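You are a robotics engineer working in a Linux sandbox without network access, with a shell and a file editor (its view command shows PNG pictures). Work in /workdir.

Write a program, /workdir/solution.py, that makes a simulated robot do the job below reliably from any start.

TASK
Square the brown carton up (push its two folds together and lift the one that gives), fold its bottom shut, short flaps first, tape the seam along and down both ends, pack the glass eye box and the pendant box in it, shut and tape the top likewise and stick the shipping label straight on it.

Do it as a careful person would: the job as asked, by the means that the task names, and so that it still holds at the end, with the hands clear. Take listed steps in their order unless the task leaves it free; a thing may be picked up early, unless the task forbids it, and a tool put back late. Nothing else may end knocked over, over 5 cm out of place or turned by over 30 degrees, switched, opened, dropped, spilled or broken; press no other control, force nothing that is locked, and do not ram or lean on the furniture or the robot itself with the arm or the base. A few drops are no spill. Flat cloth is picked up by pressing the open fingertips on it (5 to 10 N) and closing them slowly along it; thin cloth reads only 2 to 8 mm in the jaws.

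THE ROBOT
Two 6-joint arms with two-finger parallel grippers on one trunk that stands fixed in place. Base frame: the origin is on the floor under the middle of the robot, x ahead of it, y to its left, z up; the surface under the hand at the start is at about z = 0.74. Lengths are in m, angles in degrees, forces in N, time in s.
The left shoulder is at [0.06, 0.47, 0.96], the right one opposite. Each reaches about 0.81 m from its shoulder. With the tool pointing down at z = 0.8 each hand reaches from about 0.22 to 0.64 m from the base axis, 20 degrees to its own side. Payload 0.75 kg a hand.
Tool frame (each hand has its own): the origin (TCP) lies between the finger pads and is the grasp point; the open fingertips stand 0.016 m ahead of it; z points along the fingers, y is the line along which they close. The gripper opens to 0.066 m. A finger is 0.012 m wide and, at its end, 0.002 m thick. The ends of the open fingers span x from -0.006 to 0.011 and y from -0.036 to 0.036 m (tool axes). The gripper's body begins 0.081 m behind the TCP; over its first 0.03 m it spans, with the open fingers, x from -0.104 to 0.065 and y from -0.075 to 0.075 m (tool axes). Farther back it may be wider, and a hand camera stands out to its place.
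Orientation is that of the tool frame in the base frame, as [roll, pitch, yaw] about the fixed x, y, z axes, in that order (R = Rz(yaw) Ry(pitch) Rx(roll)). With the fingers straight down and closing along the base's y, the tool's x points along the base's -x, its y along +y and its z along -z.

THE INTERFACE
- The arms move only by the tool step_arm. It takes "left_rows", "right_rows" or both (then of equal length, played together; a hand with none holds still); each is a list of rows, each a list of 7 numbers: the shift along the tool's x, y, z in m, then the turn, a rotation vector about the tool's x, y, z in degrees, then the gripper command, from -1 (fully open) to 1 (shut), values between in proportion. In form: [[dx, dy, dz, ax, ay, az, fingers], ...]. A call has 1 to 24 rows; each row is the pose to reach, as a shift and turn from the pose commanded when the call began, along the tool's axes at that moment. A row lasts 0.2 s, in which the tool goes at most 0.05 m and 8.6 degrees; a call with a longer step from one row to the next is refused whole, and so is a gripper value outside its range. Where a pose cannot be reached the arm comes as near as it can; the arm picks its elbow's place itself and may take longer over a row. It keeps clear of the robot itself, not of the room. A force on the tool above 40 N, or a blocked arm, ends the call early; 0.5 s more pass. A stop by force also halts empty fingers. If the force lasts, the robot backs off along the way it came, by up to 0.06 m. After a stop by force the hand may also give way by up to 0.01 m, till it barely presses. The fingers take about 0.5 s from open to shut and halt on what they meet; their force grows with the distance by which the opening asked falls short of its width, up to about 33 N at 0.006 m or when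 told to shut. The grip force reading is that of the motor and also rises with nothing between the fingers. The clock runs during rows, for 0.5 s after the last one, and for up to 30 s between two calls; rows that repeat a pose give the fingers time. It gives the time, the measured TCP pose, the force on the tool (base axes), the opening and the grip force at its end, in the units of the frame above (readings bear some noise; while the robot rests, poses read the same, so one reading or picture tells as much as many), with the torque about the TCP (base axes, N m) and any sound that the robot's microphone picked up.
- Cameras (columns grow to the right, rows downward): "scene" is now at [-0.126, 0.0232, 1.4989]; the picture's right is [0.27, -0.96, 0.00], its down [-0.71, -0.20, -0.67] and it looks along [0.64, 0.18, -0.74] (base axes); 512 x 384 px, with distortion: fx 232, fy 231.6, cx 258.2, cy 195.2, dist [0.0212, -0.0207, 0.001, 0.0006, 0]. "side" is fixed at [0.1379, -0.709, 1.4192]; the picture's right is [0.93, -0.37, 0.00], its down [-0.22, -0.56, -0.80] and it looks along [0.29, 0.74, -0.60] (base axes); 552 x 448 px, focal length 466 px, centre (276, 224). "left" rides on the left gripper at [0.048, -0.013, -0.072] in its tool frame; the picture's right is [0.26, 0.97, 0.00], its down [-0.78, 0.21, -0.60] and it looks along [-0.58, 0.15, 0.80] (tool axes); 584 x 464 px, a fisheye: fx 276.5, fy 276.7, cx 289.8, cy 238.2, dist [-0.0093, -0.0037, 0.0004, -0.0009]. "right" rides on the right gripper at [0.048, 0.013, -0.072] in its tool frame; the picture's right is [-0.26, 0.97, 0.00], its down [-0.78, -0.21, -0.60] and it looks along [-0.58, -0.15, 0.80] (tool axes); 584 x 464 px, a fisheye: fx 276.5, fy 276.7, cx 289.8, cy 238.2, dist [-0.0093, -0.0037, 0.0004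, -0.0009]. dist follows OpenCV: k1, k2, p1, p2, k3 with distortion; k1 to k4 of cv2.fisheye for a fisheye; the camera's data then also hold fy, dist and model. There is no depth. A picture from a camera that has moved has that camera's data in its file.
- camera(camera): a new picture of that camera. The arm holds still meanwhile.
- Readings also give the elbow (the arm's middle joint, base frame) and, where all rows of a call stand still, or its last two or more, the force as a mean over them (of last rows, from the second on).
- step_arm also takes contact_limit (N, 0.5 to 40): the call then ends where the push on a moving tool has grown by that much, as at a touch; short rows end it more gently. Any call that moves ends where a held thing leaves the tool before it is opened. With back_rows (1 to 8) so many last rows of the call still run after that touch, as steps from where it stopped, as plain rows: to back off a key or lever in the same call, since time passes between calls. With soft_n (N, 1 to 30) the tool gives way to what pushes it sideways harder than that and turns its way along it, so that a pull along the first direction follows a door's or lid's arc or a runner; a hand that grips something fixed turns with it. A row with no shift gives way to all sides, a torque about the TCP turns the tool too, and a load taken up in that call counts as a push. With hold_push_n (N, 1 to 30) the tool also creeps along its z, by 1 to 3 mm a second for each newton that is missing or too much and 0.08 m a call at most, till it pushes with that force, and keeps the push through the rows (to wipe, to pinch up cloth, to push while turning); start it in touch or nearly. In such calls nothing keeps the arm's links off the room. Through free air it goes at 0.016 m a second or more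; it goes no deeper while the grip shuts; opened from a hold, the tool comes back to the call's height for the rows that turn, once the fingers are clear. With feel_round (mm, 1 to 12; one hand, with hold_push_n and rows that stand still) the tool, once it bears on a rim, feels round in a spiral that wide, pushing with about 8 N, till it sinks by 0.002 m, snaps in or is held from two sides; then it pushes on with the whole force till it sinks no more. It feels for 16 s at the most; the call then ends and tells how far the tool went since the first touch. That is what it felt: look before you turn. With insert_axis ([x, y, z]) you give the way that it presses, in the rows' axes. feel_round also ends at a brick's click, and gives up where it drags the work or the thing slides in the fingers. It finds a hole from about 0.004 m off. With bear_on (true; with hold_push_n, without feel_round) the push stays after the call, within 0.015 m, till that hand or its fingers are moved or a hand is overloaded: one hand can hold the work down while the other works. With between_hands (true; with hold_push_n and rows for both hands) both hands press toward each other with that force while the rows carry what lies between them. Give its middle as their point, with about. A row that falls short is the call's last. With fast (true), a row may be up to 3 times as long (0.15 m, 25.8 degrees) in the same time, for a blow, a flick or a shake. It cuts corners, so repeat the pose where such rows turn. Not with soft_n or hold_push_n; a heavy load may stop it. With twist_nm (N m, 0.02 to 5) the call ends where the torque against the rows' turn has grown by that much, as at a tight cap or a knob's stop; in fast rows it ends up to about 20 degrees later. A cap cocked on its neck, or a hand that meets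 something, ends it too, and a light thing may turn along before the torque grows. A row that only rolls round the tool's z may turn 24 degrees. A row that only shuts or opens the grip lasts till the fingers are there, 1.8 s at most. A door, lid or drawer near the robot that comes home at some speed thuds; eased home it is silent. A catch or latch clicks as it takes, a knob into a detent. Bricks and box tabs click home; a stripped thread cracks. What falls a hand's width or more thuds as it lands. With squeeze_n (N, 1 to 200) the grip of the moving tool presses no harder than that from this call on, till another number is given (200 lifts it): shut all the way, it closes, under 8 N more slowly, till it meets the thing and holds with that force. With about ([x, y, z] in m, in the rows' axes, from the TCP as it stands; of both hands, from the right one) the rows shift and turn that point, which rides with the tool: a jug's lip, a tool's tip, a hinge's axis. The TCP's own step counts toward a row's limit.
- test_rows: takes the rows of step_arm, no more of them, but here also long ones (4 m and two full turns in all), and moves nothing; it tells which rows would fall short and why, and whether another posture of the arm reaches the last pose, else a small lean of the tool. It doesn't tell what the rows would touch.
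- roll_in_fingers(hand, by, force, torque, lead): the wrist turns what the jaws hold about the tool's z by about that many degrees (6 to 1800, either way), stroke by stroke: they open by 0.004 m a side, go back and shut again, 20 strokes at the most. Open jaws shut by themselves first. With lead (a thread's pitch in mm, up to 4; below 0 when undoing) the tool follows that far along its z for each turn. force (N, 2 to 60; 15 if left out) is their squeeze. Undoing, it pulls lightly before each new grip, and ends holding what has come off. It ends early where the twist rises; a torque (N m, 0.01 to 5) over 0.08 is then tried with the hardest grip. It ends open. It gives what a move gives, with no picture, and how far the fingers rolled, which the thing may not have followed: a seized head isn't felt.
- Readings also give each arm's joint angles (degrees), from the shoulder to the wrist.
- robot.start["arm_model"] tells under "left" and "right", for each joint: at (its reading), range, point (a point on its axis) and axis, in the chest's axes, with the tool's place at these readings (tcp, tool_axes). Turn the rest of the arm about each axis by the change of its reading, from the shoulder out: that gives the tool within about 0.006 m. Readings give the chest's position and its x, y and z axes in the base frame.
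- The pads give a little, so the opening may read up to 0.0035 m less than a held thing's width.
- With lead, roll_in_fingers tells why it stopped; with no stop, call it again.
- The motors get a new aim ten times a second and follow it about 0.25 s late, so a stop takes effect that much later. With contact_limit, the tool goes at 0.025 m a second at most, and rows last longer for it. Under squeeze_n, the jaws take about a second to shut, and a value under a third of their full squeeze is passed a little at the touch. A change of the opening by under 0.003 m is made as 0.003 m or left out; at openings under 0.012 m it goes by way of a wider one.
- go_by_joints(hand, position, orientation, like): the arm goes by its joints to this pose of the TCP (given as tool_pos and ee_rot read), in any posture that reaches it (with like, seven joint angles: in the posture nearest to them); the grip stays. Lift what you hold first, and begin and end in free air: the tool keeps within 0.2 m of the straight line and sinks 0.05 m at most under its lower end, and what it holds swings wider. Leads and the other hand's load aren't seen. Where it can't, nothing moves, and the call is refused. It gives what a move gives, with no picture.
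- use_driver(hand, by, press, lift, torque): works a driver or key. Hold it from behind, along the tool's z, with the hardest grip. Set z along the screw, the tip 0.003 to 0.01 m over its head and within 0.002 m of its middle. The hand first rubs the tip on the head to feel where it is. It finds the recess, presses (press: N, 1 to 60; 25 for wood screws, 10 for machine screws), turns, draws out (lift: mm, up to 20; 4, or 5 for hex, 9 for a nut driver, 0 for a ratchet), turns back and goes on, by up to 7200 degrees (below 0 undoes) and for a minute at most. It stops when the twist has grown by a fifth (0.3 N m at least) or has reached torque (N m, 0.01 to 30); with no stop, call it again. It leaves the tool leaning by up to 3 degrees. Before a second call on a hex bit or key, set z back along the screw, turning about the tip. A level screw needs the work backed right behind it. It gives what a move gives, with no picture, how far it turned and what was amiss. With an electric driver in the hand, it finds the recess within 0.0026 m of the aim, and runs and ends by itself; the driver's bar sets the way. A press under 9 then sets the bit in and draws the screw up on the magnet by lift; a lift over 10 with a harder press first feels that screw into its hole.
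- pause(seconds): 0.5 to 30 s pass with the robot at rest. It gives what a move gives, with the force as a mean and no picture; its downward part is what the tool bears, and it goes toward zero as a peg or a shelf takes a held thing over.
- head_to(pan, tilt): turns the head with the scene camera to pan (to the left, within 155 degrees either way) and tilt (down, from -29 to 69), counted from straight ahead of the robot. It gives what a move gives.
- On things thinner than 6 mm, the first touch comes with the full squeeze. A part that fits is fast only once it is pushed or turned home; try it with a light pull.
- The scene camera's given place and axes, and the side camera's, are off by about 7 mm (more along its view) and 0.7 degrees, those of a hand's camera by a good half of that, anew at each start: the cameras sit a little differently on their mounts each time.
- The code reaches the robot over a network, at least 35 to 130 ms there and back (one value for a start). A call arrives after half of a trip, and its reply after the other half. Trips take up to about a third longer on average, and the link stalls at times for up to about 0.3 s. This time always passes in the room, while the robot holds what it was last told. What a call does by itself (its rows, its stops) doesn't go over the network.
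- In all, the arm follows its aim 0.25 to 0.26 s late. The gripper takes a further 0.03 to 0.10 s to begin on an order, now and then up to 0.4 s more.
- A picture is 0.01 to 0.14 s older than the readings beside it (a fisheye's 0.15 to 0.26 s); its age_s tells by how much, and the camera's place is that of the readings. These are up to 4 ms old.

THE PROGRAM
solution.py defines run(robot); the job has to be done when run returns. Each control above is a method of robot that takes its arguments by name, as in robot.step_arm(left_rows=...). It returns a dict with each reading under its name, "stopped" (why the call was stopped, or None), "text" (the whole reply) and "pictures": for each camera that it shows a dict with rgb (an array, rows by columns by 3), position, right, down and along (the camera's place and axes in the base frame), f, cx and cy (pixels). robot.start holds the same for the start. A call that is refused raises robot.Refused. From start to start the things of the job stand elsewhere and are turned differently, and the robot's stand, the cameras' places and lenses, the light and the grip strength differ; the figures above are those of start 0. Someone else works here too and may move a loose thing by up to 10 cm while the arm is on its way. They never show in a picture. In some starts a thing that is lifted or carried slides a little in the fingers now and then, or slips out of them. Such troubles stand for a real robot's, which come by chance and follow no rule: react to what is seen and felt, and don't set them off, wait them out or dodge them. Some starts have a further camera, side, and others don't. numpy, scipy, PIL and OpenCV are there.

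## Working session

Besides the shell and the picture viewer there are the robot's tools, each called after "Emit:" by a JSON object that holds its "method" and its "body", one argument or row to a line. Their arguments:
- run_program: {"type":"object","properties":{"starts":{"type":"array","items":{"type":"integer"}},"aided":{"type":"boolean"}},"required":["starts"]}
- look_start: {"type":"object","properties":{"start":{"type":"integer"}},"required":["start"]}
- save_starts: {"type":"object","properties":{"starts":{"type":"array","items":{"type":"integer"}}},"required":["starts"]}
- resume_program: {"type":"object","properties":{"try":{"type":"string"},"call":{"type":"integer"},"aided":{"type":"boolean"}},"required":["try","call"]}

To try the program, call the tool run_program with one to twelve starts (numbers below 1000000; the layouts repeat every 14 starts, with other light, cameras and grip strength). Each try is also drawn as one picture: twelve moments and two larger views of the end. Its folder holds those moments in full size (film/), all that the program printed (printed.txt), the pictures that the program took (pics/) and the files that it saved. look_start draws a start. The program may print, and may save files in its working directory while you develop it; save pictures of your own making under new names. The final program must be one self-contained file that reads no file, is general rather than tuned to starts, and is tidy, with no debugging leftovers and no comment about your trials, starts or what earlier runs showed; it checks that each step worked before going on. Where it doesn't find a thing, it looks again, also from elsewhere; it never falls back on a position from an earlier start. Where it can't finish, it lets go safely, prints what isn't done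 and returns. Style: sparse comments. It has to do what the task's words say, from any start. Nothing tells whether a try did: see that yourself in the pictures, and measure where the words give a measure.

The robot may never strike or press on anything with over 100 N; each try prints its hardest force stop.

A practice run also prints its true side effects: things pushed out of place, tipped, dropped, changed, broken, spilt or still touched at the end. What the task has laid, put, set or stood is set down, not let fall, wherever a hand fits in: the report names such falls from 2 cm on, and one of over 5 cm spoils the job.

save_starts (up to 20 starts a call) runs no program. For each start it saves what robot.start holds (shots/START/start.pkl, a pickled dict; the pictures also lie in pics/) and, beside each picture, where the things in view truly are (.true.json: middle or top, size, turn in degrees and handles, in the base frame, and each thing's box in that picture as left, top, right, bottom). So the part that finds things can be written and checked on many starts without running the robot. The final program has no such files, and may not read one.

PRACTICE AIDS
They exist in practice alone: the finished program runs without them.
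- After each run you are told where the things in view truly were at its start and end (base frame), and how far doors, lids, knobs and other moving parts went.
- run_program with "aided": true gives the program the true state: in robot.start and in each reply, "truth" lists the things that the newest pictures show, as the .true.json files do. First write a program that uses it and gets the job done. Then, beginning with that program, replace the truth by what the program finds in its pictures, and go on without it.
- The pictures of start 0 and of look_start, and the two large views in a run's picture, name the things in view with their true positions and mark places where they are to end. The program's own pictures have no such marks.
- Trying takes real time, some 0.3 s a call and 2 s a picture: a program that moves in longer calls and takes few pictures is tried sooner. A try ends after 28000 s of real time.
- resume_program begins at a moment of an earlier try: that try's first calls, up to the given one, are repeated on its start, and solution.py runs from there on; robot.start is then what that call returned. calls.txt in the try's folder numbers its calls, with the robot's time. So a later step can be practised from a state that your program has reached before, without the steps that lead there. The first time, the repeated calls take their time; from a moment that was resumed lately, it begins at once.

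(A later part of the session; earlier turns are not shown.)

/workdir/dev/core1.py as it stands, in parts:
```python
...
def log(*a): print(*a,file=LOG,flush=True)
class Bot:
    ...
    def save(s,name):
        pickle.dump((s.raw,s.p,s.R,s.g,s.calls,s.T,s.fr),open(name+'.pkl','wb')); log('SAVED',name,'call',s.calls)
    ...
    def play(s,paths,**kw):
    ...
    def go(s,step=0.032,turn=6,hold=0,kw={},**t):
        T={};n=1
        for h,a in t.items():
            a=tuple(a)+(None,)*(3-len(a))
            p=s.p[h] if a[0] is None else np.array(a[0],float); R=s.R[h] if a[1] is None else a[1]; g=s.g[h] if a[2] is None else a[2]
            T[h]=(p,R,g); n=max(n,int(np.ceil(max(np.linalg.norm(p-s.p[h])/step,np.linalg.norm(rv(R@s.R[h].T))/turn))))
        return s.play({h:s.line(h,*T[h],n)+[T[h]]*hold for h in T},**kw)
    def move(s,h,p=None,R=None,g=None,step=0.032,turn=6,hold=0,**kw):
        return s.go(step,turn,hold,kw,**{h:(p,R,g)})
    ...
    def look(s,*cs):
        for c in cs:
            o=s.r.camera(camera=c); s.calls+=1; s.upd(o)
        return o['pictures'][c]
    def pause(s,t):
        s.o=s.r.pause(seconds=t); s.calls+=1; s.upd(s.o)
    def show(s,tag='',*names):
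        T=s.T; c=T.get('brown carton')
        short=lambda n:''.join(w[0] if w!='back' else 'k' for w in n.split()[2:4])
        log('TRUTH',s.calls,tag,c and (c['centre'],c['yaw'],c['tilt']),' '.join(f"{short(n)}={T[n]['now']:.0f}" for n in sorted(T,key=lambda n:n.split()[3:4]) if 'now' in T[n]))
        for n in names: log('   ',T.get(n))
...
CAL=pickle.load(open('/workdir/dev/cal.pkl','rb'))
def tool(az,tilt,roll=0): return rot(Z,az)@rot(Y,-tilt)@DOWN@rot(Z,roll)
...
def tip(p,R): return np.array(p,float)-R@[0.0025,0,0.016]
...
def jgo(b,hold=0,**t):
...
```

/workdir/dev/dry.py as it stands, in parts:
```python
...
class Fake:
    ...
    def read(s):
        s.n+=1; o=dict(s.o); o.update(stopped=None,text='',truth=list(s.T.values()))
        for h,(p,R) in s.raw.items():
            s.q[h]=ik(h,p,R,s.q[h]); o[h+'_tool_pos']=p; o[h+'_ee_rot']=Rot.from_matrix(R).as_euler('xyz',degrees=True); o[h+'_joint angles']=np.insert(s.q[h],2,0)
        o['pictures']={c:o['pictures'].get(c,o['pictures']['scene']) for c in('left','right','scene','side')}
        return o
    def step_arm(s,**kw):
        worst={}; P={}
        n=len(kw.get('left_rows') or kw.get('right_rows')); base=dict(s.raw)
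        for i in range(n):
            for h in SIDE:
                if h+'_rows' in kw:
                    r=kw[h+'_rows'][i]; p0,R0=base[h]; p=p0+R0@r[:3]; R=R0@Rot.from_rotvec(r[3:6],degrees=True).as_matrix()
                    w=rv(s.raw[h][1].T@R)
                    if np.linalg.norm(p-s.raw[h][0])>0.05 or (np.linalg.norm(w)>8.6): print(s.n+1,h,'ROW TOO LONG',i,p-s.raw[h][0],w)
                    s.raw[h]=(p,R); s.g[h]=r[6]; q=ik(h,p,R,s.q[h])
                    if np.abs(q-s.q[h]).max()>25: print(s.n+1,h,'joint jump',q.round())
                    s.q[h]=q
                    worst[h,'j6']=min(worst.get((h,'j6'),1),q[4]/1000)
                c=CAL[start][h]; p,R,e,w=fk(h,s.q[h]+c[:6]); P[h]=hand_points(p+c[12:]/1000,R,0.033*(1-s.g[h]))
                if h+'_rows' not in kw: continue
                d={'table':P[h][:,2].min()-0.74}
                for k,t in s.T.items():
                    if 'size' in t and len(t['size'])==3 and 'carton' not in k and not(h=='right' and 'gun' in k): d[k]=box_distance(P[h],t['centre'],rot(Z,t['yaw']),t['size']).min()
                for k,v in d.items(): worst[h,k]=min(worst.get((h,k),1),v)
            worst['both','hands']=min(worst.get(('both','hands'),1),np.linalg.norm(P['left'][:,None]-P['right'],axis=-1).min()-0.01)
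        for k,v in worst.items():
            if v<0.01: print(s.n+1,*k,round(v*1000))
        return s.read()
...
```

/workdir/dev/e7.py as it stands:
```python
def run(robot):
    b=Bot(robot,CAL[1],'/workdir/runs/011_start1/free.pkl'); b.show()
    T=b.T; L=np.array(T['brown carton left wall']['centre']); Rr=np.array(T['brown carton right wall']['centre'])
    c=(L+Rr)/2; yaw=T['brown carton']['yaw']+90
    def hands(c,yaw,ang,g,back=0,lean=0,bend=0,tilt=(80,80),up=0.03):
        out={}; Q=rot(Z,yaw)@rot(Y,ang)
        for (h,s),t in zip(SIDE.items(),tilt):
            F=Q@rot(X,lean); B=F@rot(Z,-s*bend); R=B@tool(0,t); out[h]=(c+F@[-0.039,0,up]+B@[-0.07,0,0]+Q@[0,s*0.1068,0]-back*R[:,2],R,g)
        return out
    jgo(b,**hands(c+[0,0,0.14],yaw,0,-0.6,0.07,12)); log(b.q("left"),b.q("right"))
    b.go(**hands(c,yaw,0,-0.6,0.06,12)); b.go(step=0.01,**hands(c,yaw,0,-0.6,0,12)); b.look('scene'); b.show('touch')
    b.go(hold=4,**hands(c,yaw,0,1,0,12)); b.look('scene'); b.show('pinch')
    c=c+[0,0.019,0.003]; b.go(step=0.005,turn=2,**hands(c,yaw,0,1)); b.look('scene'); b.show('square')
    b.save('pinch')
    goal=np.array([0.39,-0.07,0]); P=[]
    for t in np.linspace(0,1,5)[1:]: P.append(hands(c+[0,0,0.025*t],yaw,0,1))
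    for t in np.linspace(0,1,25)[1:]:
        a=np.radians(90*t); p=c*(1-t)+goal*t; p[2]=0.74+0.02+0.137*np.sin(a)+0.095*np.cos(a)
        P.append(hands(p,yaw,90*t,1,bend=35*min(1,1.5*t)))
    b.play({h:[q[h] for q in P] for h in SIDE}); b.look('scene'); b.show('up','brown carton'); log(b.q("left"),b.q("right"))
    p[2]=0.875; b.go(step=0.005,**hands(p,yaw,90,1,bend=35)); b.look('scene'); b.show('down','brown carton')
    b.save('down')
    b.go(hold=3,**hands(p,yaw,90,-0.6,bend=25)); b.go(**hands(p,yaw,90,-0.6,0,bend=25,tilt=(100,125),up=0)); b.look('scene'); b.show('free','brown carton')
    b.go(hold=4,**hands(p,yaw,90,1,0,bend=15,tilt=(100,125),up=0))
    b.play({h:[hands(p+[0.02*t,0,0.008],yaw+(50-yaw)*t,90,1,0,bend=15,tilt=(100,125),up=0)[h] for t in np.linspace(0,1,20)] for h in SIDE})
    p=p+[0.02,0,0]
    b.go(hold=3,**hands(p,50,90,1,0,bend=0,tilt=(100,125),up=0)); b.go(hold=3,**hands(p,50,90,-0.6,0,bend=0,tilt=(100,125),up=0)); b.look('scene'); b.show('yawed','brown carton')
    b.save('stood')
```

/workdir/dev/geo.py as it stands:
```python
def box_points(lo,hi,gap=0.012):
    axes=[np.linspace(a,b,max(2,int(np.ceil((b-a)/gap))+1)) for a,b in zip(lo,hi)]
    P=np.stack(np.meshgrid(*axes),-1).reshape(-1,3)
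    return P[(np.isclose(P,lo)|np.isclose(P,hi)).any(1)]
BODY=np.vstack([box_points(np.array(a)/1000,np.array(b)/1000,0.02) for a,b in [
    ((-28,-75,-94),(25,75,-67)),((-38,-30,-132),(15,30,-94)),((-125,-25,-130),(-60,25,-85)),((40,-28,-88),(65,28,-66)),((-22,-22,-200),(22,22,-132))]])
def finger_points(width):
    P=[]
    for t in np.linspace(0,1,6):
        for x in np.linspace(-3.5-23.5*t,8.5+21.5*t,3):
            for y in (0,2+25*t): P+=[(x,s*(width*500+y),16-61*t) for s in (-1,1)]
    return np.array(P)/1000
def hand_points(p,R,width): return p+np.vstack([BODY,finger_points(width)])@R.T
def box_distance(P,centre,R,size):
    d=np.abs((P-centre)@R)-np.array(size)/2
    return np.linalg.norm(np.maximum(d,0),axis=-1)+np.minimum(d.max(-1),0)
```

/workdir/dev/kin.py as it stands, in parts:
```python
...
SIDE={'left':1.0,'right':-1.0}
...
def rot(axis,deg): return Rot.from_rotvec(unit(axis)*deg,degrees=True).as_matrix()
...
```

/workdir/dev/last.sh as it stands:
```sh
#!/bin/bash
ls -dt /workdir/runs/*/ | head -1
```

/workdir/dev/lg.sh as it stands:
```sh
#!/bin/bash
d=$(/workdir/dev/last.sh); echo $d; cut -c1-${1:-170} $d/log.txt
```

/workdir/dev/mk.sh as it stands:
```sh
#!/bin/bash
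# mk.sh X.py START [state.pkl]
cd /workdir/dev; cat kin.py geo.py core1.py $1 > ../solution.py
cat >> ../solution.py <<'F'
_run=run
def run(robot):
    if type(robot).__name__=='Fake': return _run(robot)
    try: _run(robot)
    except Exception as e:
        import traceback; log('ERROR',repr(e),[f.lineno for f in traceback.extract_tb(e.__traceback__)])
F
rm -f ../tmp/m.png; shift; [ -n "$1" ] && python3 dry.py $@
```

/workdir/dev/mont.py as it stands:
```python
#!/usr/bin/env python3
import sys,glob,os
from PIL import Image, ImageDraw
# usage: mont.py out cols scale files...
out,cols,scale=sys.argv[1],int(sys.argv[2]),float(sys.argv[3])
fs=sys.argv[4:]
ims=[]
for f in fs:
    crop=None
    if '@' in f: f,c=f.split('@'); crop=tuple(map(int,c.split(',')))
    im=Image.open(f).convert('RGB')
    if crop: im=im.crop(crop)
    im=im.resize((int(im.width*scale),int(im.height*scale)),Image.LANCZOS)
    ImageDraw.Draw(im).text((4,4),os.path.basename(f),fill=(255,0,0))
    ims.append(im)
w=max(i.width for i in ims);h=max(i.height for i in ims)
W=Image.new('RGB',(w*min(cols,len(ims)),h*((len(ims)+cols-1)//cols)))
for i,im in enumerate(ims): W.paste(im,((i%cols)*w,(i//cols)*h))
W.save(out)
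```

```bash
cd /workdir; dev/lg.sh 900
```

```text
/workdir/runs/024_start1/
{'stopped': None, 'text': "right hand would fall short: row 2 (row 2: the arm would meet the robot's body; short by 0.021 m and 0.0 degrees; no clear posture reaches the last pose from here; it does with the tool turned by [0.0, 15.0, 0.0] degrees about the base axes)", 'right hand would fall short': "row 2 (row 2: the arm would meet the robot's body; short by 0.021 m and 0.0 degrees; no clear posture reaches the last pose from here; it does with the tool turned by [0.0, 15.0, 0.0] degrees about the base axes)", 'truth': [{'name': 'brown carton', 'centre': [0.39, -0.009, 0.742], 'size': [0.21, 0.086, 0.004], 'yaw': -88.0, 'tilt': 0, 'foot_top_z': [0.74, 0.743]}, {'name': 'glass eye box', 'centre': [0.313, 0.257, 0.765], 'size': [0.11, 0.055, 0.05], 'yaw': 107.0, 'tilt': 0, 'foot_top_z': [0.74, 0.79]}, {'name': 'brown carton inside', 'top': [0.352, -0.01, 0.836], 'size': [0.198, 0.173], '
{'stopped': None, 'text': 'every row is in reach', 'every row is in reach': '', 'truth': [{'name': 'brown carton', 'centre': [0.39, -0.009, 0.742], 'size': [0.21, 0.086, 0.004], 'yaw': -88.0, 'tilt': 0, 'foot_top_z': [0.74, 0.743]}, {'name': 'glass eye box', 'centre': [0.313, 0.257, 0.765], 'size': [0.11, 0.055, 0.05], 'yaw': 107.0, 'tilt': 0, 'foot_top_z': [0.74, 0.79]}, {'name': 'brown carton inside', 'top': [0.352, -0.01, 0.836], 'size': [0.198, 0.173], 'yaw': -88.0}, {'name': 'pendant box', 'centre': [0.423, 0.271, 0.76], 'size': [0.13, 0.052, 0.04], 'yaw': -88.0, 'tilt': 0, 'foot_top_z': [0.74, 0.78]}, {'name': 'shipping label', 'centre': [0.579, 0.175, 0.815], 'size': [0.092, 0.114, 0.0], 'yaw': -74.0, 'tilt': 0, 'foot_top_z': [0.814, 0.816]}, {'name': 'brown carton left bottom flap', 'centre': [0.303, 0.001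, 0.749], 'handles': [[0.265, -0.03, 0.75]], 'moves': 'turns', 'axis': [0.0
{'stopped': None, 'text': "right hand would fall short: row 2 (row 2: the arm would meet the robot's body; short by 0.05 m and 0.0 degrees; no clear posture reaches the last pose from here)", 'right hand would fall short': "row 2 (row 2: the arm would meet the robot's body; short by 0.05 m and 0.0 degrees; no clear posture reaches the last pose from here)", 'truth': [{'name': 'brown carton', 'centre': [0.39, -0.009, 0.742], 'size': [0.21, 0.086, 0.004], 'yaw': -88.0, 'tilt': 0, 'foot_top_z': [0.74, 0.743]}, {'name': 'glass eye box', 'centre': [0.313, 0.257, 0.765], 'size': [0.11, 0.055, 0.05], 'yaw': 107.0, 'tilt': 0, 'foot_top_z': [0.74, 0.79]}, {'name': 'brown carton inside', 'top': [0.352, -0.01, 0.836], 'size': [0.198, 0.173], 'yaw': -88.0}, {'name': 'pendant box', 'centre': [0.423, 0.271, 0.76], 'size': [0.13, 0.052, 0.04], 'yaw': -88.0, 'tilt': 0, 'foot_top_z': [0.74, 0.78]}, {'nam
```

```bash
cd /workdir; sed -i "s/d={'table':P\[h\]\[:,2\].min()-0.74}/d={'table':P[h][:,2].min()-0.74,'platform':box_distance(np.vstack([P[h],w-[0,0,0.03]]),[-0.11,0,0.733],np.eye(3),[0.6,1.4,0.2]).min()}/" dev/dry.py; sed -i 's/tilt=(80,80),up=0.03/tilt=(72,72),up=0.05/; s/bend=35/bend=42/g; s/goal=np.array(\[0.39/goal=np.array([0.38/; s/\[0.02\*t,0,0.008\]/[0.03*t,0,0.008]/; s/p=p+\[0.02,0,0\]/p=p+[0.03,0,0]/' dev/e7.py;  dev/mk.sh e7.py 1 011_start1/free.pkl; grep '^\[' tmp/dry/log.txt
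```

```text
58 left platform 8
58 right platform 10
60 left platform 8
dry ok
[ 94.855   18.4469  94.7517 -73.1643  93.5543 103.6198] [ 92.0678  -3.8658 125.6934 -69.7874  78.9977 134.1892]
[32.0591 30.1274 70.8238 43.0991 78.5194 16.7928] [13.0494 23.6304 82.3101 49.9459 88.046   0.6465]
```

Emit:
{"method": "resume_program", "body": {
  "try": "011_start1",
  "call": 54,
  "aided": true
}}

```text
start 1: the program ran to its end; ended at 219 s after 22 calls; force stops 0; side effects: carton front bottom is still touched; picture: runs/025_start1/film.png
truly, at the start (base frame, m): brown carton middle [0.39, -0.009, 0.742], turned -88.0 degrees; glass eye box middle [0.313, 0.257, 0.765], turned 107.0 degrees; brown carton inside top [0.352, -0.01, 0.836], turned -88.0 degrees; pendant box middle [0.423, 0.271, 0.76], turned -88.0 degrees; shipping label middle [0.579, 0.175, 0.815], turned -74.0 degrees; brown carton left bottom flap middle [0.303, 0.001, 0.749], turned to 0.0 degrees (shut 90.0, open 0.0); brown carton front bottom flap middle [0.299, -0.012, 0.742], turned to 0.0 degrees (shut 90.0, open 0.0); brown carton left wall middle [0.389, 0.004, 0.749], turned to 2.0 degrees (shut 90.0, open 0.0); brown carton back bottom flap middle [0.306, -0.197, 0.752], turned to 0.0 degrees (shut 90.0, open 0.0); brown carton back wall middle [0.396, -0.193, 0.752], turned to 178.0 degrees (shut 90.0, open 0.0); brown carton left top flap middle [0.475, 0.007, 0.749], turned to 0.0 degrees (shut 90.0, open 0.0); brown carton front top flap middle [0.48, -0.005, 0.742], turned to 0.0 degrees (shut 90.0, open 0.0); brown carton back top flap middle [0.486, -0.19, 0.752], turned to 0.0 degrees (shut 90.0, open 0.0); label feeder middle [0.604, 0.182,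 0.777], turned -74.0 degrees
truly, at the end (base frame, m): brown carton middle [0.345, -0.142, 0.877], turned -41.0 degrees; glass eye box middle [0.313, 0.257, 0.765], turned 107.0 degrees; brown carton inside top [0.407, -0.071, 0.914], turned -41.0 degrees; pendant box middle [0.423, 0.271, 0.76], turned -88.0 degrees; shipping label middle [0.579, 0.175, 0.815], turned -74.0 degrees; brown carton right bottom flap middle [0.499, -0.151, 0.962], turned to -12.0 degrees (shut 90.0, open 0.0); brown carton left bottom flap middle [0.324, 0.001, 0.963], turned to -10.0 degrees (shut 90.0, open 0.0); brown carton right wall middle [0.492, -0.144, 0.877], turned to 86.5 degrees (shut 90.0, open 0.0); brown carton left wall middle [0.33, -0.004, 0.877], turned to 86.5 degrees (shut 90.0, open 0.0); brown carton back bottom flap middle [0.476, -0.006, 0.967], turned to -0.0 degrees (shut 90.0, open 0.0); brown carton front bottom flap middle [0.346, -0.142, 0.967], turned to -0.1 degrees (shut 90.0, open 0.0); brown carton back wall middle [0.476, -0.006, 0.877], turned to 93.5 degrees (shut 90.0, open 0.0); brown carton right top flap middle [0.492, -0.143, 0.79], turned to -0.0 degrees (shut 90.0, open 0.0); brown carton left top flap middle [0.33, -0.005, 0.791], turned to 0.7 degrees (shut 90.0, open 0.0); brown carton back top flap middle [0.476, -0.006, 0.787], turned to 1.0 degrees (shut 90.0, open 0.0); brown carton front top flap middle [0.345, -0.142, 0.787], turned to 0.3 degrees (shut 90.0, open 0.0)
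truly, parts that move: brown carton left bottom flap turns from 90 (shut) to 0 (open) degrees: 0 at the start, -41.3 to 0 on the way, -10 at the end; brown carton front bottom flap turns from 90 (shut) to 0 (open) degrees: 0 at the start, -0.1 to 0.4 on the way, -0.1 at the end; brown carton left wall turns from 90 (shut) to 0 (open) degrees: 2 at the start, 2 to 92 on the way, 86.5 at the end; brown carton back bottom flap turns from 90 (shut) to 0 (open) degrees: 0 at the start, 0 to 0 on the way, -0 at the end; brown carton back wall turns from 90 (shut) to 0 (open) degrees: 178 at the start, 88 to 178 on the way, 93.5 at the end; brown carton left top flap turns from 90 (shut) to 0 (open) degrees: 0 at the start, 0 to 0.7 on the way, 0.7 at the end; brown carton front top flap turns from 90 (shut) to 0 (open) degrees: 0 at the start, 0 to 0.3 on the way, 0.3 at the end; brown carton back top flap turns from 90 (shut) to 0 (open) degrees: 0 at the start, 0 to 1 on the way, 1 at the end
```

```bash
cd /workdir; d=$(dev/last.sh); dev/lg.sh 130;  python3 dev/mont.py tmp/m.png 3 1.3 $(ls $d/pics/0*_scene.png | tail -n 6 | sed 's/$/@140,110,440,330/')
```

```text
/workdir/runs/025_start1/
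TRUTH 54  ([0.394, 0.0, 0.742], -88.0, 0) lb=-0 fb=0 kb=0 rb=0 lt=1 ft=0 kt=0 rt=0 lw=78 kw=102 rw=78
55 184 l [0.26  0.19  0.885] e [1 4 1] [0 1 1] F [-2  3  0] w 52.8
55 184 r [ 0.287 -0.191  0.986] e [ 0 -2 -2] [0 0 0] F [2 4 0] w 52.8
56 188 l [0.216 0.067 1.045] e [6 5 0] [0 1 1] F [ 1  4 -2] w 52.8
56 188 r [ 0.224 -0.147  1.045] e [ 1 -4 -1] [ 0  0 -1] F [ 0  4 -1] w 52.8
[ 93.9  18.   95.4 -72.1  93.1 102.5] [ 91.9  -3.5 125.9 -69.7  79.3 134.6]
57 190 l [0.226 0.068 0.902] e [4 4 3] [0 1 1] F [ 0 -1  2] w 52.8
57 190 r [ 0.233 -0.146  0.902] e [ 2 -4  1] [0 0 0] F [-1  0  2] w 52.8
58 192 l [0.283 0.074 0.883] e [4 5 2] [0 1 1] F [-1  0  1] w 52.8
58 192 r [ 0.29  -0.14   0.883] e [ 2 -2  2] [ 0  0 -1] F [-1 -3  1] w 52.8
TRUTH 59 touch ([0.397, 0.0, 0.742], -87.0, 0) lb=-0 fb=0 kb=0 rb=0 lt=1 ft=0 kt=0 rt=0 lw=78 kw=102 rw=78
60 194 l [0.283 0.074 0.883] e [2 2 1] [0 1 0] F [ 0 -2  0] w 2.7
60 194 r [ 0.29  -0.14   0.883] e [0 3 3] [0 0 1] F [0 2 2] w 2.7
TRUTH 61 pinch ([0.393, 0.003, 0.742], -88.0, 0) lb=-2 fb=0 kb=-0 rb=-2 lt=1 ft=0 kt=0 rt=0 lw=78 kw=102 rw=78
62 196 l [0.282 0.103 0.888] e [ 0  1 -1] [0 1 0] F [ 0 -6 -3] w 2.3
62 196 r [ 0.29  -0.111  0.888] e [-1  2  3] [0 0 1] F [0 0 3] w 2.7
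TRUTH 63 square ([0.393, 0.003, 0.742], -87.0, 0) lb=-2 fb=0 kb=-0 rb=-1 lt=1 ft=0 kt=0 rt=0 lw=89 kw=91 rw=89
SAVED pinch call 63
64 201 l [0.402 0.096 1.018] e [-4 -1 -1] [0 1 0] F [-4 -2 -1] w 2.3
64 201 r [ 0.413 -0.211  1.018] e [-6  4  1] [1 0 1] F [-3  3 -1] w 2.7
65 202 l [0.425 0.085 0.988] e [-4 -1 -2] [0 1 0] F [-5 -1 -2] w 2.3
65 202 r [ 0.435 -0.222  0.988] e [-5  4  0] [0 0 0] F [-4  2 -1] w 2.7
TRUTH 66 up ([0.278, -0.072, 0.9], -88.0, 91) lb=-41 fb=0 kb=-0 rb=-42 lt=1 ft=0 kt=0 rt=0 lw=90 kw=90 rw=90
    {'name': 'brown carton', 'centre': [0.278, -0.072, 0.9], 'size': [0.21, 0.086, 0.004], 'yaw': -88.0, 'tilt': 91, 'foot_top_z':
[32.3 30.6 71.3 43.3 79.  17. ] [13.7 23.  83.4 50.3 87.7  0.2]
67 204 l [0.425 0.085 0.966] e [-2 -1  0] [0 1 0] F [ 0 -3  0] w 2.3
67 204 r [ 0.435 -0.222  0.966] e [-4  4  1] [1 0 1] F [1 3 2] w 2.7
TRUTH 68 down ([0.279, -0.073, 0.879], -88.0, 91) lb=-41 fb=0 kb=-0 rb=-42 lt=1 ft=0 kt=0 rt=0 lw=91 kw=89 rw=91
    {'name': 'brown carton', 'centre': [0.279, -0.073, 0.879], 'size': [0.21, 0.086, 0.004], 'yaw': -88.0, 'tilt': 91, 'foot_top_z
SAVED down call 68
69 206 l [0.425 0.068 0.977] e [ 3  6 -1] [0 1 1] F [-6  4 -3] w 52.4
69 206 r [ 0.435 -0.205  0.977] e [ 0 -3 -1] [1 0 0] F [-4 -1  0] w 52.4
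70 209 l [0.375 0.066 0.977] e [ 4  5 -5] [1 1 1] F [ 4 -4  0] w 52.4
70 209 r [ 0.385 -0.206  0.977] e [ 0 -4 -4] [0 1 0] F [ 4  1 -1] w 52.4
TRUTH 71 free ([0.285, -0.067, 0.876], -88.0, 90) lb=-21 fb=0 kb=-0 rb=-21 lt=1 ft=0 kt=1 rt=0 lw=89 kw=91 rw=89
    {'name': 'brown carton', 'centre': [0.285, -0.067, 0.876], 'size': [0.21, 0.086, 0.004], 'yaw': -88.0, 'tilt': 90, 'foot_top_z
72 210 l [0.376 0.055 0.982] e [0 2 1] [-1  1  0] F [-3  3 -2] w 2.7
72 210 r [ 0.384 -0.195  0.982] e [-2 -1  1] [1 0 0] F [-2 -1 -1] w 2.7
73 215 l [0.314 0.01  0.99 ] e [5 6 0] [0 1 0] F [-2  6 -2] w 2.3
73 215 r [ 0.506 -0.15   0.99 ] e [-3 -2 -1] [0 1 0] F [-4 -1 -1] w 2.7
74 217 l [ 0.328 -0.001  0.984] e [2 2 1] [ 0  1 -1] F [ 1 -3  3] w 2.7
74 217 r [ 0.492 -0.139  0.984] e [ 0 -3  1] [ 1  1 -1] F [4 3 2] w 2.7
75 219 l [ 0.328 -0.001  0.984] e [ 5  4 -1] [0 1 0] F [-1  1  0] w 52.4
75 219 r [ 0.492 -0.139  0.984] e [-1 -3  1] [1 0 0] F [4 2 4] w 52.8
TRUTH 76 yawed ([0.345, -0.142, 0.877], -41.0, 90) lb=-10 fb=-0 kb=-0 rb=-12 lt=1 ft=0 kt=1 rt=-0 lw=86 kw=94 rw=86
    {'name': 'brown carton', 'centre': [0.345, -0.142, 0.877], 'size': [0.21, 0.086, 0.004], 'yaw': -41.0, 'tilt': 90, 'foot_top_z
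SAVED stood call 76
```

View /workdir/tmp/m.png

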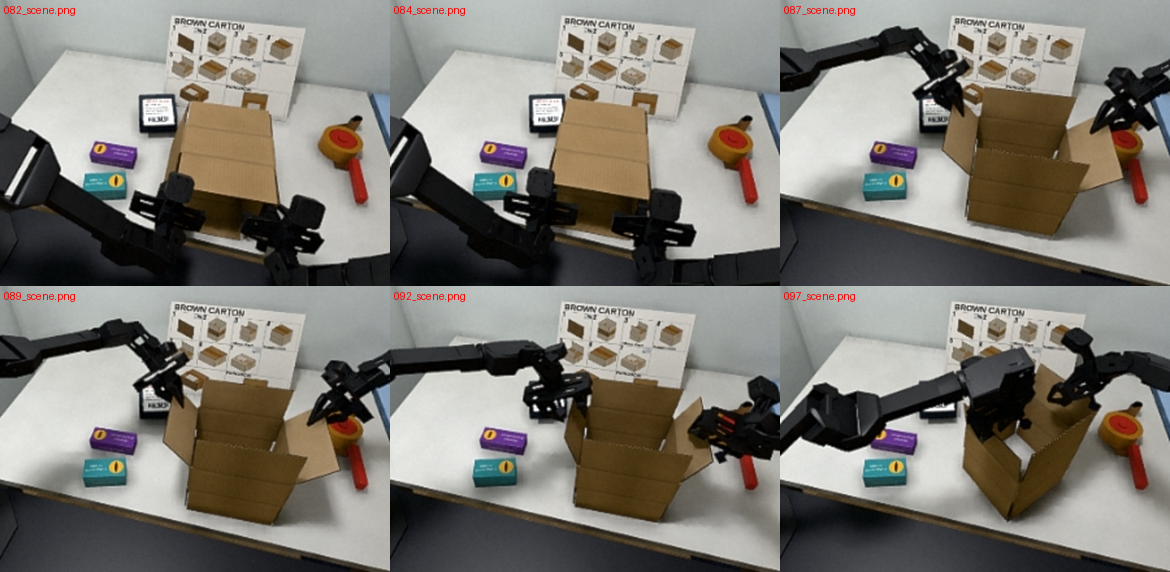

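```bash
cd /workdir
cat >> dev/core1.py <<'E'
def cframe(b):
    T=b.T; L=np.array(T['brown carton left wall']['centre']); Rr=np.array(T['brown carton right wall']['centre'])
    u=Rr-L; az=np.degrees(np.arctan2(u[1],u[0])); c=(L+Rr)/2; c[2]+=0.043
    return c,az,rot(Z,az)
E
cat > dev/e8.py <<'E'
def run(robot):
    b=Bot(robot,CAL[1],'/workdir/runs/025_start1/stood.pkl'); b.show()
    c,az,Q=cframe(b); log(c,az)
    RR={'left':Q@tool(0,25),'right':Q@rot(X,10)@tool(0,0)}
    def at(h,th,r=0.062,up=0):
        s=-SIDE[h]; a=np.radians(th)
        return (tip(c+Q@[s*(0.1068-r*np.sin(a)+0.006*np.cos(a)),0,-0.004+r*np.cos(a)+0.003*np.sin(a)+up],RR[h]),RR[h],1)
    b.go(**{h:(b.p[h]-0.05*b.R[h][:,2],) for h in SIDE})
    jgo(b,**{h:at(h,-40,up=0.065) for h in SIDE})
    b.go(**{h:at(h,-40) for h in SIDE})
    for t0,t1 in ((-40,45),(45,92)):
        b.play({h:[at(h,t) for t in np.linspace(t0,t1,12)] for h in SIDE}); b.look('scene'); b.show(t1)
    b.save('short90')
    b.pause(2); b.go(step=0.008,**{h:at(h,92,up=0.06) for h in SIDE}); b.look('scene'); b.show('rel')
    b.go(step=0.008,**{h:at(h,92) for h in SIDE})
    b.play({h:[at(h,t) for t in np.linspace(92,130,8)] for h in SIDE}); b.look('scene'); b.show(130)
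    b.pause(2); b.go(step=0.008,**{h:at(h,92,up=0.06) for h in SIDE}); b.look('scene'); b.show('rel')
    b.go(step=0.008,**{h:at(h,92) for h in SIDE})
    b.play({h:[at(h,t) for t in np.linspace(92,145,8)] for h in SIDE}); b.look('scene'); b.show(145)
    b.pause(10); b.go(step=0.008,**{h:at(h,92,up=0.06) for h in SIDE}); b.look('scene'); b.show('rel')
    b.save('short')
E
dev/mk.sh e8.py 1 025_start1/stood.pkl
```

```text
[ 0.411 -0.074  0.92 ] -40.83349511445132
DRY FAIL RuntimeError('limit left [ 0.3254 -0.0047  1.0086] None') [214, 198] <FrameSummary file <string>, line 88 in play>
```

```bash
cd /workdir; sed -i "s/    b.go(\*\*{h:(b.p\[h\]-0.05\*b.R\[h\]\[:,2\],) for h in SIDE})/    b.go(left=(b.p['left']+[0,0,0.05],rot(Q@Y,-20)@b.R['left']),right=(b.p['right']+[0,0,0.05],))/" dev/e8.py; sed -i "s/Q@rot(X,10)@tool(0,0)/Q@rot(X,20)@tool(0,0)/" dev/e8.py; dev/mk.sh e8.py 1 025_start1/stood.pkl
```

```text
82 both hands -6
85 both hands -1
87 both hands -6
88 both hands -6
91 both hands -3
93 both hands -6
94 both hands -6
97 both hands -3
dry ok
```

```bash
cd /workdir; python3 - <<'E'
s=open('dev/e8.py').read()
s=s[:s.index("    for t0,t1 in")]+'''    b.play({h:[at(h,t) for t in np.linspace(-40,45,12)] for h in SIDE}); b.look('scene'); b.show(45)
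    b.save('short45')
    for h,o,seq in (('right','left',((92,2),(130,2),(145,10))),('left','right',((130,0),(145,2)))):
        b.move(o,b.p[o]+Q@[-SIDE[o]*0.04,0,0.0 if o=='left' else 0.02]*(0.3 if o=='left' else 1),step=0.008)
        t0=45
        for t1,T in seq:
            b.move(h,*at(h,t0),step=0.008); b.play({h:[at(h,t) for t in np.linspace(t0,t1,12)]}); b.look('scene'); b.show(t1)
            if T: b.pause(T)
            b.move(h,*at(h,80,up=0.045),step=0.008); b.look('scene'); b.show('rel'); t0=80
    b.save('short')
'''
open('dev/e8.py','w').write(s)
E
dev/mk.sh e8.py 1 025_start1/stood.pkl
```

```text
103 both hands -7
105 both hands -5
107 both hands -8
108 both hands -5
111 both hands -5
dry ok
```

```bash
cd /workdir; sed -i "s/(0.3 if o=='left' else 1)/(0.3 if o=='left' else 1.8)/" dev/e8.py; dev/mk.sh e8.py 1 025_start1/stood.pkl
```

```text
dry ok
```

Emit:
{"method": "resume_program", "body": {
  "try": "025_start1",
  "call": 76,
  "aided": true
}}

```text
start 1: the program ran to its end; ended at 289 s after 36 calls; force stops 0; side effects: none; picture: runs/026_start1/film.png
truly, at the start (base frame, m): brown carton middle [0.39, -0.009, 0.742], turned -88.0 degrees; glass eye box middle [0.313, 0.257, 0.765], turned 107.0 degrees; brown carton inside top [0.352, -0.01, 0.836], turned -88.0 degrees; pendant box middle [0.423, 0.271, 0.76], turned -88.0 degrees; shipping label middle [0.579, 0.175, 0.815], turned -74.0 degrees; brown carton left bottom flap middle [0.303, 0.001, 0.749], turned to 0.0 degrees (shut 90.0, open 0.0); brown carton front bottom flap middle [0.299, -0.012, 0.742], turned to 0.0 degrees (shut 90.0, open 0.0); brown carton left wall middle [0.389, 0.004, 0.749], turned to 2.0 degrees (shut 90.0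, open 0.0); brown carton back bottom flap middle [0.306, -0.197, 0.752], turned to 0.0 degrees (shut 90.0, open 0.0); brown carton back wall middle [0.396, -0.193, 0.752], turned to 178.0 degrees (shut 90.0, open 0.0); brown carton left top flap middle [0.475, 0.007, 0.749], turned to 0.0 degrees (shut 90.0, open 0.0); brown carton front top flap middle [0.48, -0.005, 0.742], turned to 0.0 degrees (shut 90.0, open 0.0); brown carton back top flap middle [0.486, -0.19, 0.752], turned to 0.0 degrees (shut 90.0, open 0.0); label feeder middle [0.604, 0.182, 0.777], turned -74.0 degrees
truly, at the end (base frame, m): brown carton middle [0.402, -0.211, 0.876], turned 30.0 degrees; glass eye box middle [0.313, 0.257, 0.765], turned 107.0 degrees; brown carton inside top [0.354, -0.129, 0.914], turned 30.0 degrees; pendant box middle [0.423, 0.271, 0.76], turned -88.0 degrees; shipping label middle [0.579, 0.175, 0.815], turned -74.0 degrees; brown carton back bottom flap middle [0.42, -0.024, 0.967], turned to -0.1 degrees (shut 90.0, open 0.0); brown carton right bottom flap middle [0.521, -0.066, 0.959], turned to -22.3 degrees (shut 90.0, open 0.0); brown carton back wall middle [0.42, -0.024, 0.876], turned to 126.4 degrees (shut 90.0, open 0.0); brown carton front bottom flap middle [0.403, -0.212, 0.967], turned to -1.1 degrees (shut 90.0, open 0.0); brown carton left bottom flap middle [0.309, -0.169, 0.962], turned to -11.8 degrees (shut 90.0, open 0.0); brown carton right wall middle [0.503, -0.064, 0.876], turned to 53.6 degrees (shut 90.0, open 0.0); brown carton left wall middle [0.318, -0.17, 0.876], turned to 53.6 degrees (shut 90.0, open 0.0); brown carton back top flap middle [0.42, -0.024, 0.786], turned to -0.1 degrees (shut 90.0, open 0.0); brown carton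 right top flap middle [0.504, -0.065, 0.79], turned to -1.1 degrees (shut 90.0, open 0.0); brown carton left top flap middle [0.317, -0.17, 0.79], turned to -1.4 degrees (shut 90.0, open 0.0); brown carton front top flap middle [0.401, -0.21, 0.786], turned to 1.5 degrees (shut 90.0, open 0.0)
truly, parts that move: brown carton left bottom flap turns from 90 (shut) to 0 (open) degrees: 0 at the start, -41.3 to 3.3 on the way, -11.8 at the end; brown carton front bottom flap turns from 90 (shut) to 0 (open) degrees: 0 at the start, -1.2 to 0.4 on the way, -1.1 at the end; brown carton left wall turns from 90 (shut) to 0 (open) degrees: 2 at the start, 2 to 92 on the way, 53.6 at the end; brown carton back bottom flap turns from 90 (shut) to 0 (open) degrees: 0 at the start, -5.1 to 2.1 on the way, -0.1 at the end; brown carton back wall turns from 90 (shut) to 0 (open) degrees: 178 at the start, 88 to 178 on the way, 126.4 at the end; brown carton left top flap turns from 90 (shut) to 0 (open) degrees: 0 at the start, -1.5 to 0.7 on the way, -1.4 at the end; brown carton front top flap turns from 90 (shut) to 0 (open) degrees: 0 at the start, -12.7 to 3 on the way, 1.5 at the end; brown carton back top flap turns from 90 (shut) to 0 (open) degrees: 0 at the start, -11.7 to 7.4 on the way, -0.1 at the end
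```

```bash
cd /workdir; d=$(dev/last.sh); dev/lg.sh 130 | grep -E 'TRUTH|SAVED|ERR|stop|reach';  python3 dev/mont.py tmp/m.png 3 1.3 $(ls $d/pics/*_scene.png | tail -n 11 | sed -n '1p;2p;6p;7p;10p;11p'| sed 's/$/@140,110,440,330/')
```

```text
TRUTH 76  ([0.345, -0.14, 0.876], -40.0, 90) lb=-11 fb=0 kb=-0 rb=-11 lt=1 ft=0 kt=1 rt=-0 lw=89 kw=91 rw=89
TRUTH 81 45 ([0.289, -0.131, 0.876], -12.0, 90) lb=3 fb=-1 kb=-5 rb=8 lt=1 ft=0 kt=0 rt=-0 lw=38 kw=142 rw=38
SAVED short45 call 81
TRUTH 85 92 ([0.289, -0.112, 0.876], 1.0, 90) lb=0 fb=-1 kb=-2 rb=4 lt=1 ft=-0 kt=0 rt=-0 lw=27 kw=153 rw=27
TRUTH 88 rel ([0.295, -0.12, 0.878], 4.0, 88) lb=-2 fb=-1 kb=-1 rb=1 lt=1 ft=-0 kt=0 rt=-0 lw=28 kw=152 rw=28
TRUTH 91 130 ([0.293, -0.11, 0.875], 11.0, 89) lb=-6 fb=-1 kb=2 rb=-18 lt=1 ft=-13 kt=7 rt=-6 lw=24 kw=156 rw=24
TRUTH 94 rel ([0.298, -0.14, 0.877], 22.0, 90) lb=-8 fb=-1 kb=2 rb=-15 lt=1 ft=-0 kt=1 rt=-1 lw=28 kw=152 rw=28
TRUTH 97 145 ([0.288, -0.128, 0.876], 27.0, 90) lb=-8 fb=-1 kb=2 rb=-50 lt=1 ft=-6 kt=1 rt=-1 lw=21 kw=159 rw=21
TRUTH 100 rel ([0.303, -0.147, 0.877], 29.0, 90) lb=-8 fb=-1 kb=2 rb=-19 lt=1 ft=-0 kt=1 rt=-1 lw=28 kw=152 rw=28
TRUTH 104 130 ([0.355, -0.205, 0.876], 34.0, 91) lb=-36 fb=-1 kb=1 rb=-22 lt=-2 ft=3 kt=-12 rt=-1 lw=28 kw=152 rw=28
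TRUTH 106 rel ([0.369, -0.203, 0.876], 32.0, 90) lb=-11 fb=-1 kb=1 rb=-22 lt=-1 ft=1 kt=0 rt=-1 lw=40 kw=140 rw=40
TRUTH 109 145 ([0.398, -0.211, 0.878], 29.0, 91) lb=-12 fb=-1 kb=-0 rb=-22 lt=-1 ft=2 kt=-0 rt=-1 lw=53 kw=127 rw=53
TRUTH 112 rel ([0.402, -0.211, 0.876], 30.0, 90) lb=-12 fb=-1 kb=-0 rb=-22 lt=-1 ft=2 kt=-0 rt=-1 lw=54 kw=126 rw=54
SAVED short call 112
```

View /workdir/tmp/m.png

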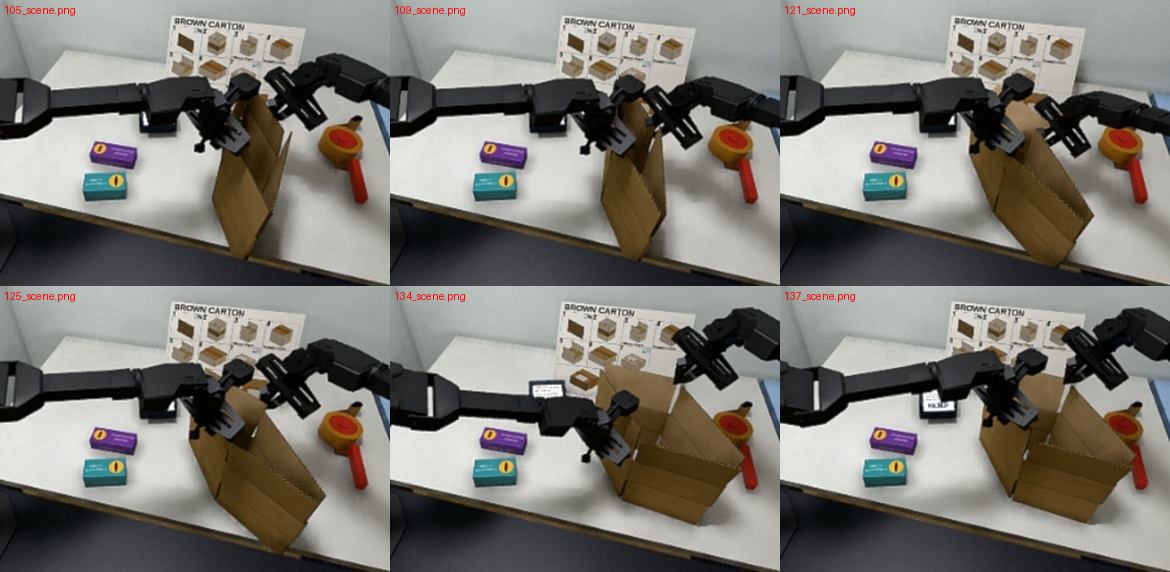

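```bash
cd /workdir
cat > dev/e8.py <<'E'
def run(robot):
    b=Bot(robot,CAL[1],'/workdir/runs/025_start1/down.pkl'); b.show()
    b.go(hold=3,**{h:(b.p[h]+[0,-0.012*SIDE[h],0.008],None,-0.6) for h in SIDE}); b.go(**{h:(b.p[h]-0.05*b.R[h][:,2]+[0,0.01*SIDE[h],0],) for h in SIDE}); b.look('scene'); b.show()
    c,az,Q=cframe(b); log(c,az)
    def at(h,th,r=0.062,up=0,tilt=45):
        s=-SIDE[h]; a=np.radians(th); R=Q@tool(90+90*s,tilt)
        return (tip(c+Q@[s*(0.1068-r*np.sin(a)+0.006*np.cos(a)),0,-0.004+r*np.cos(a)+0.004*np.sin(a)+up],R),R,-1)
    jgo(b,**{h:at(h,-50,up=0.08) for h in SIDE})
    b.go(**{h:at(h,-50) for h in SIDE}); b.save('ready')
    for t0,t1 in ((-50,30),(30,92)):
        b.play({h:[at(h,t) for t in np.linspace(t0,t1,14)] for h in SIDE}); b.look('scene'); b.show(t1)
    b.save('short90')
    b.pause(2); b.go(step=0.008,**{h:at(h,60,up=0.04) for h in SIDE}); b.look('scene'); b.show('rel')
    for h,o,seq in (('right','left',((120,2),(140,2),(140,10))),('left','right',((140,0),(150,2)))):
        b.move(o,*at(o,0,up=0.05))
        for t1,T in seq:
            b.move(h,*at(h,45,tilt=30),step=0.008); b.play({h:[at(h,t,tilt=30-15*u) for u,t in zip(np.linspace(0,1,12),np.linspace(45,t1,12))]}); b.look('scene'); b.show(t1)
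            if T: b.pause(T)
            b.move(h,*at(h,70,up=0.04,tilt=30),step=0.008); b.look('scene'); b.show('rel')
    b.save('short')
E
dev/mk.sh e8.py 1 025_start1/down.pkl
```

```text
dry ok
```

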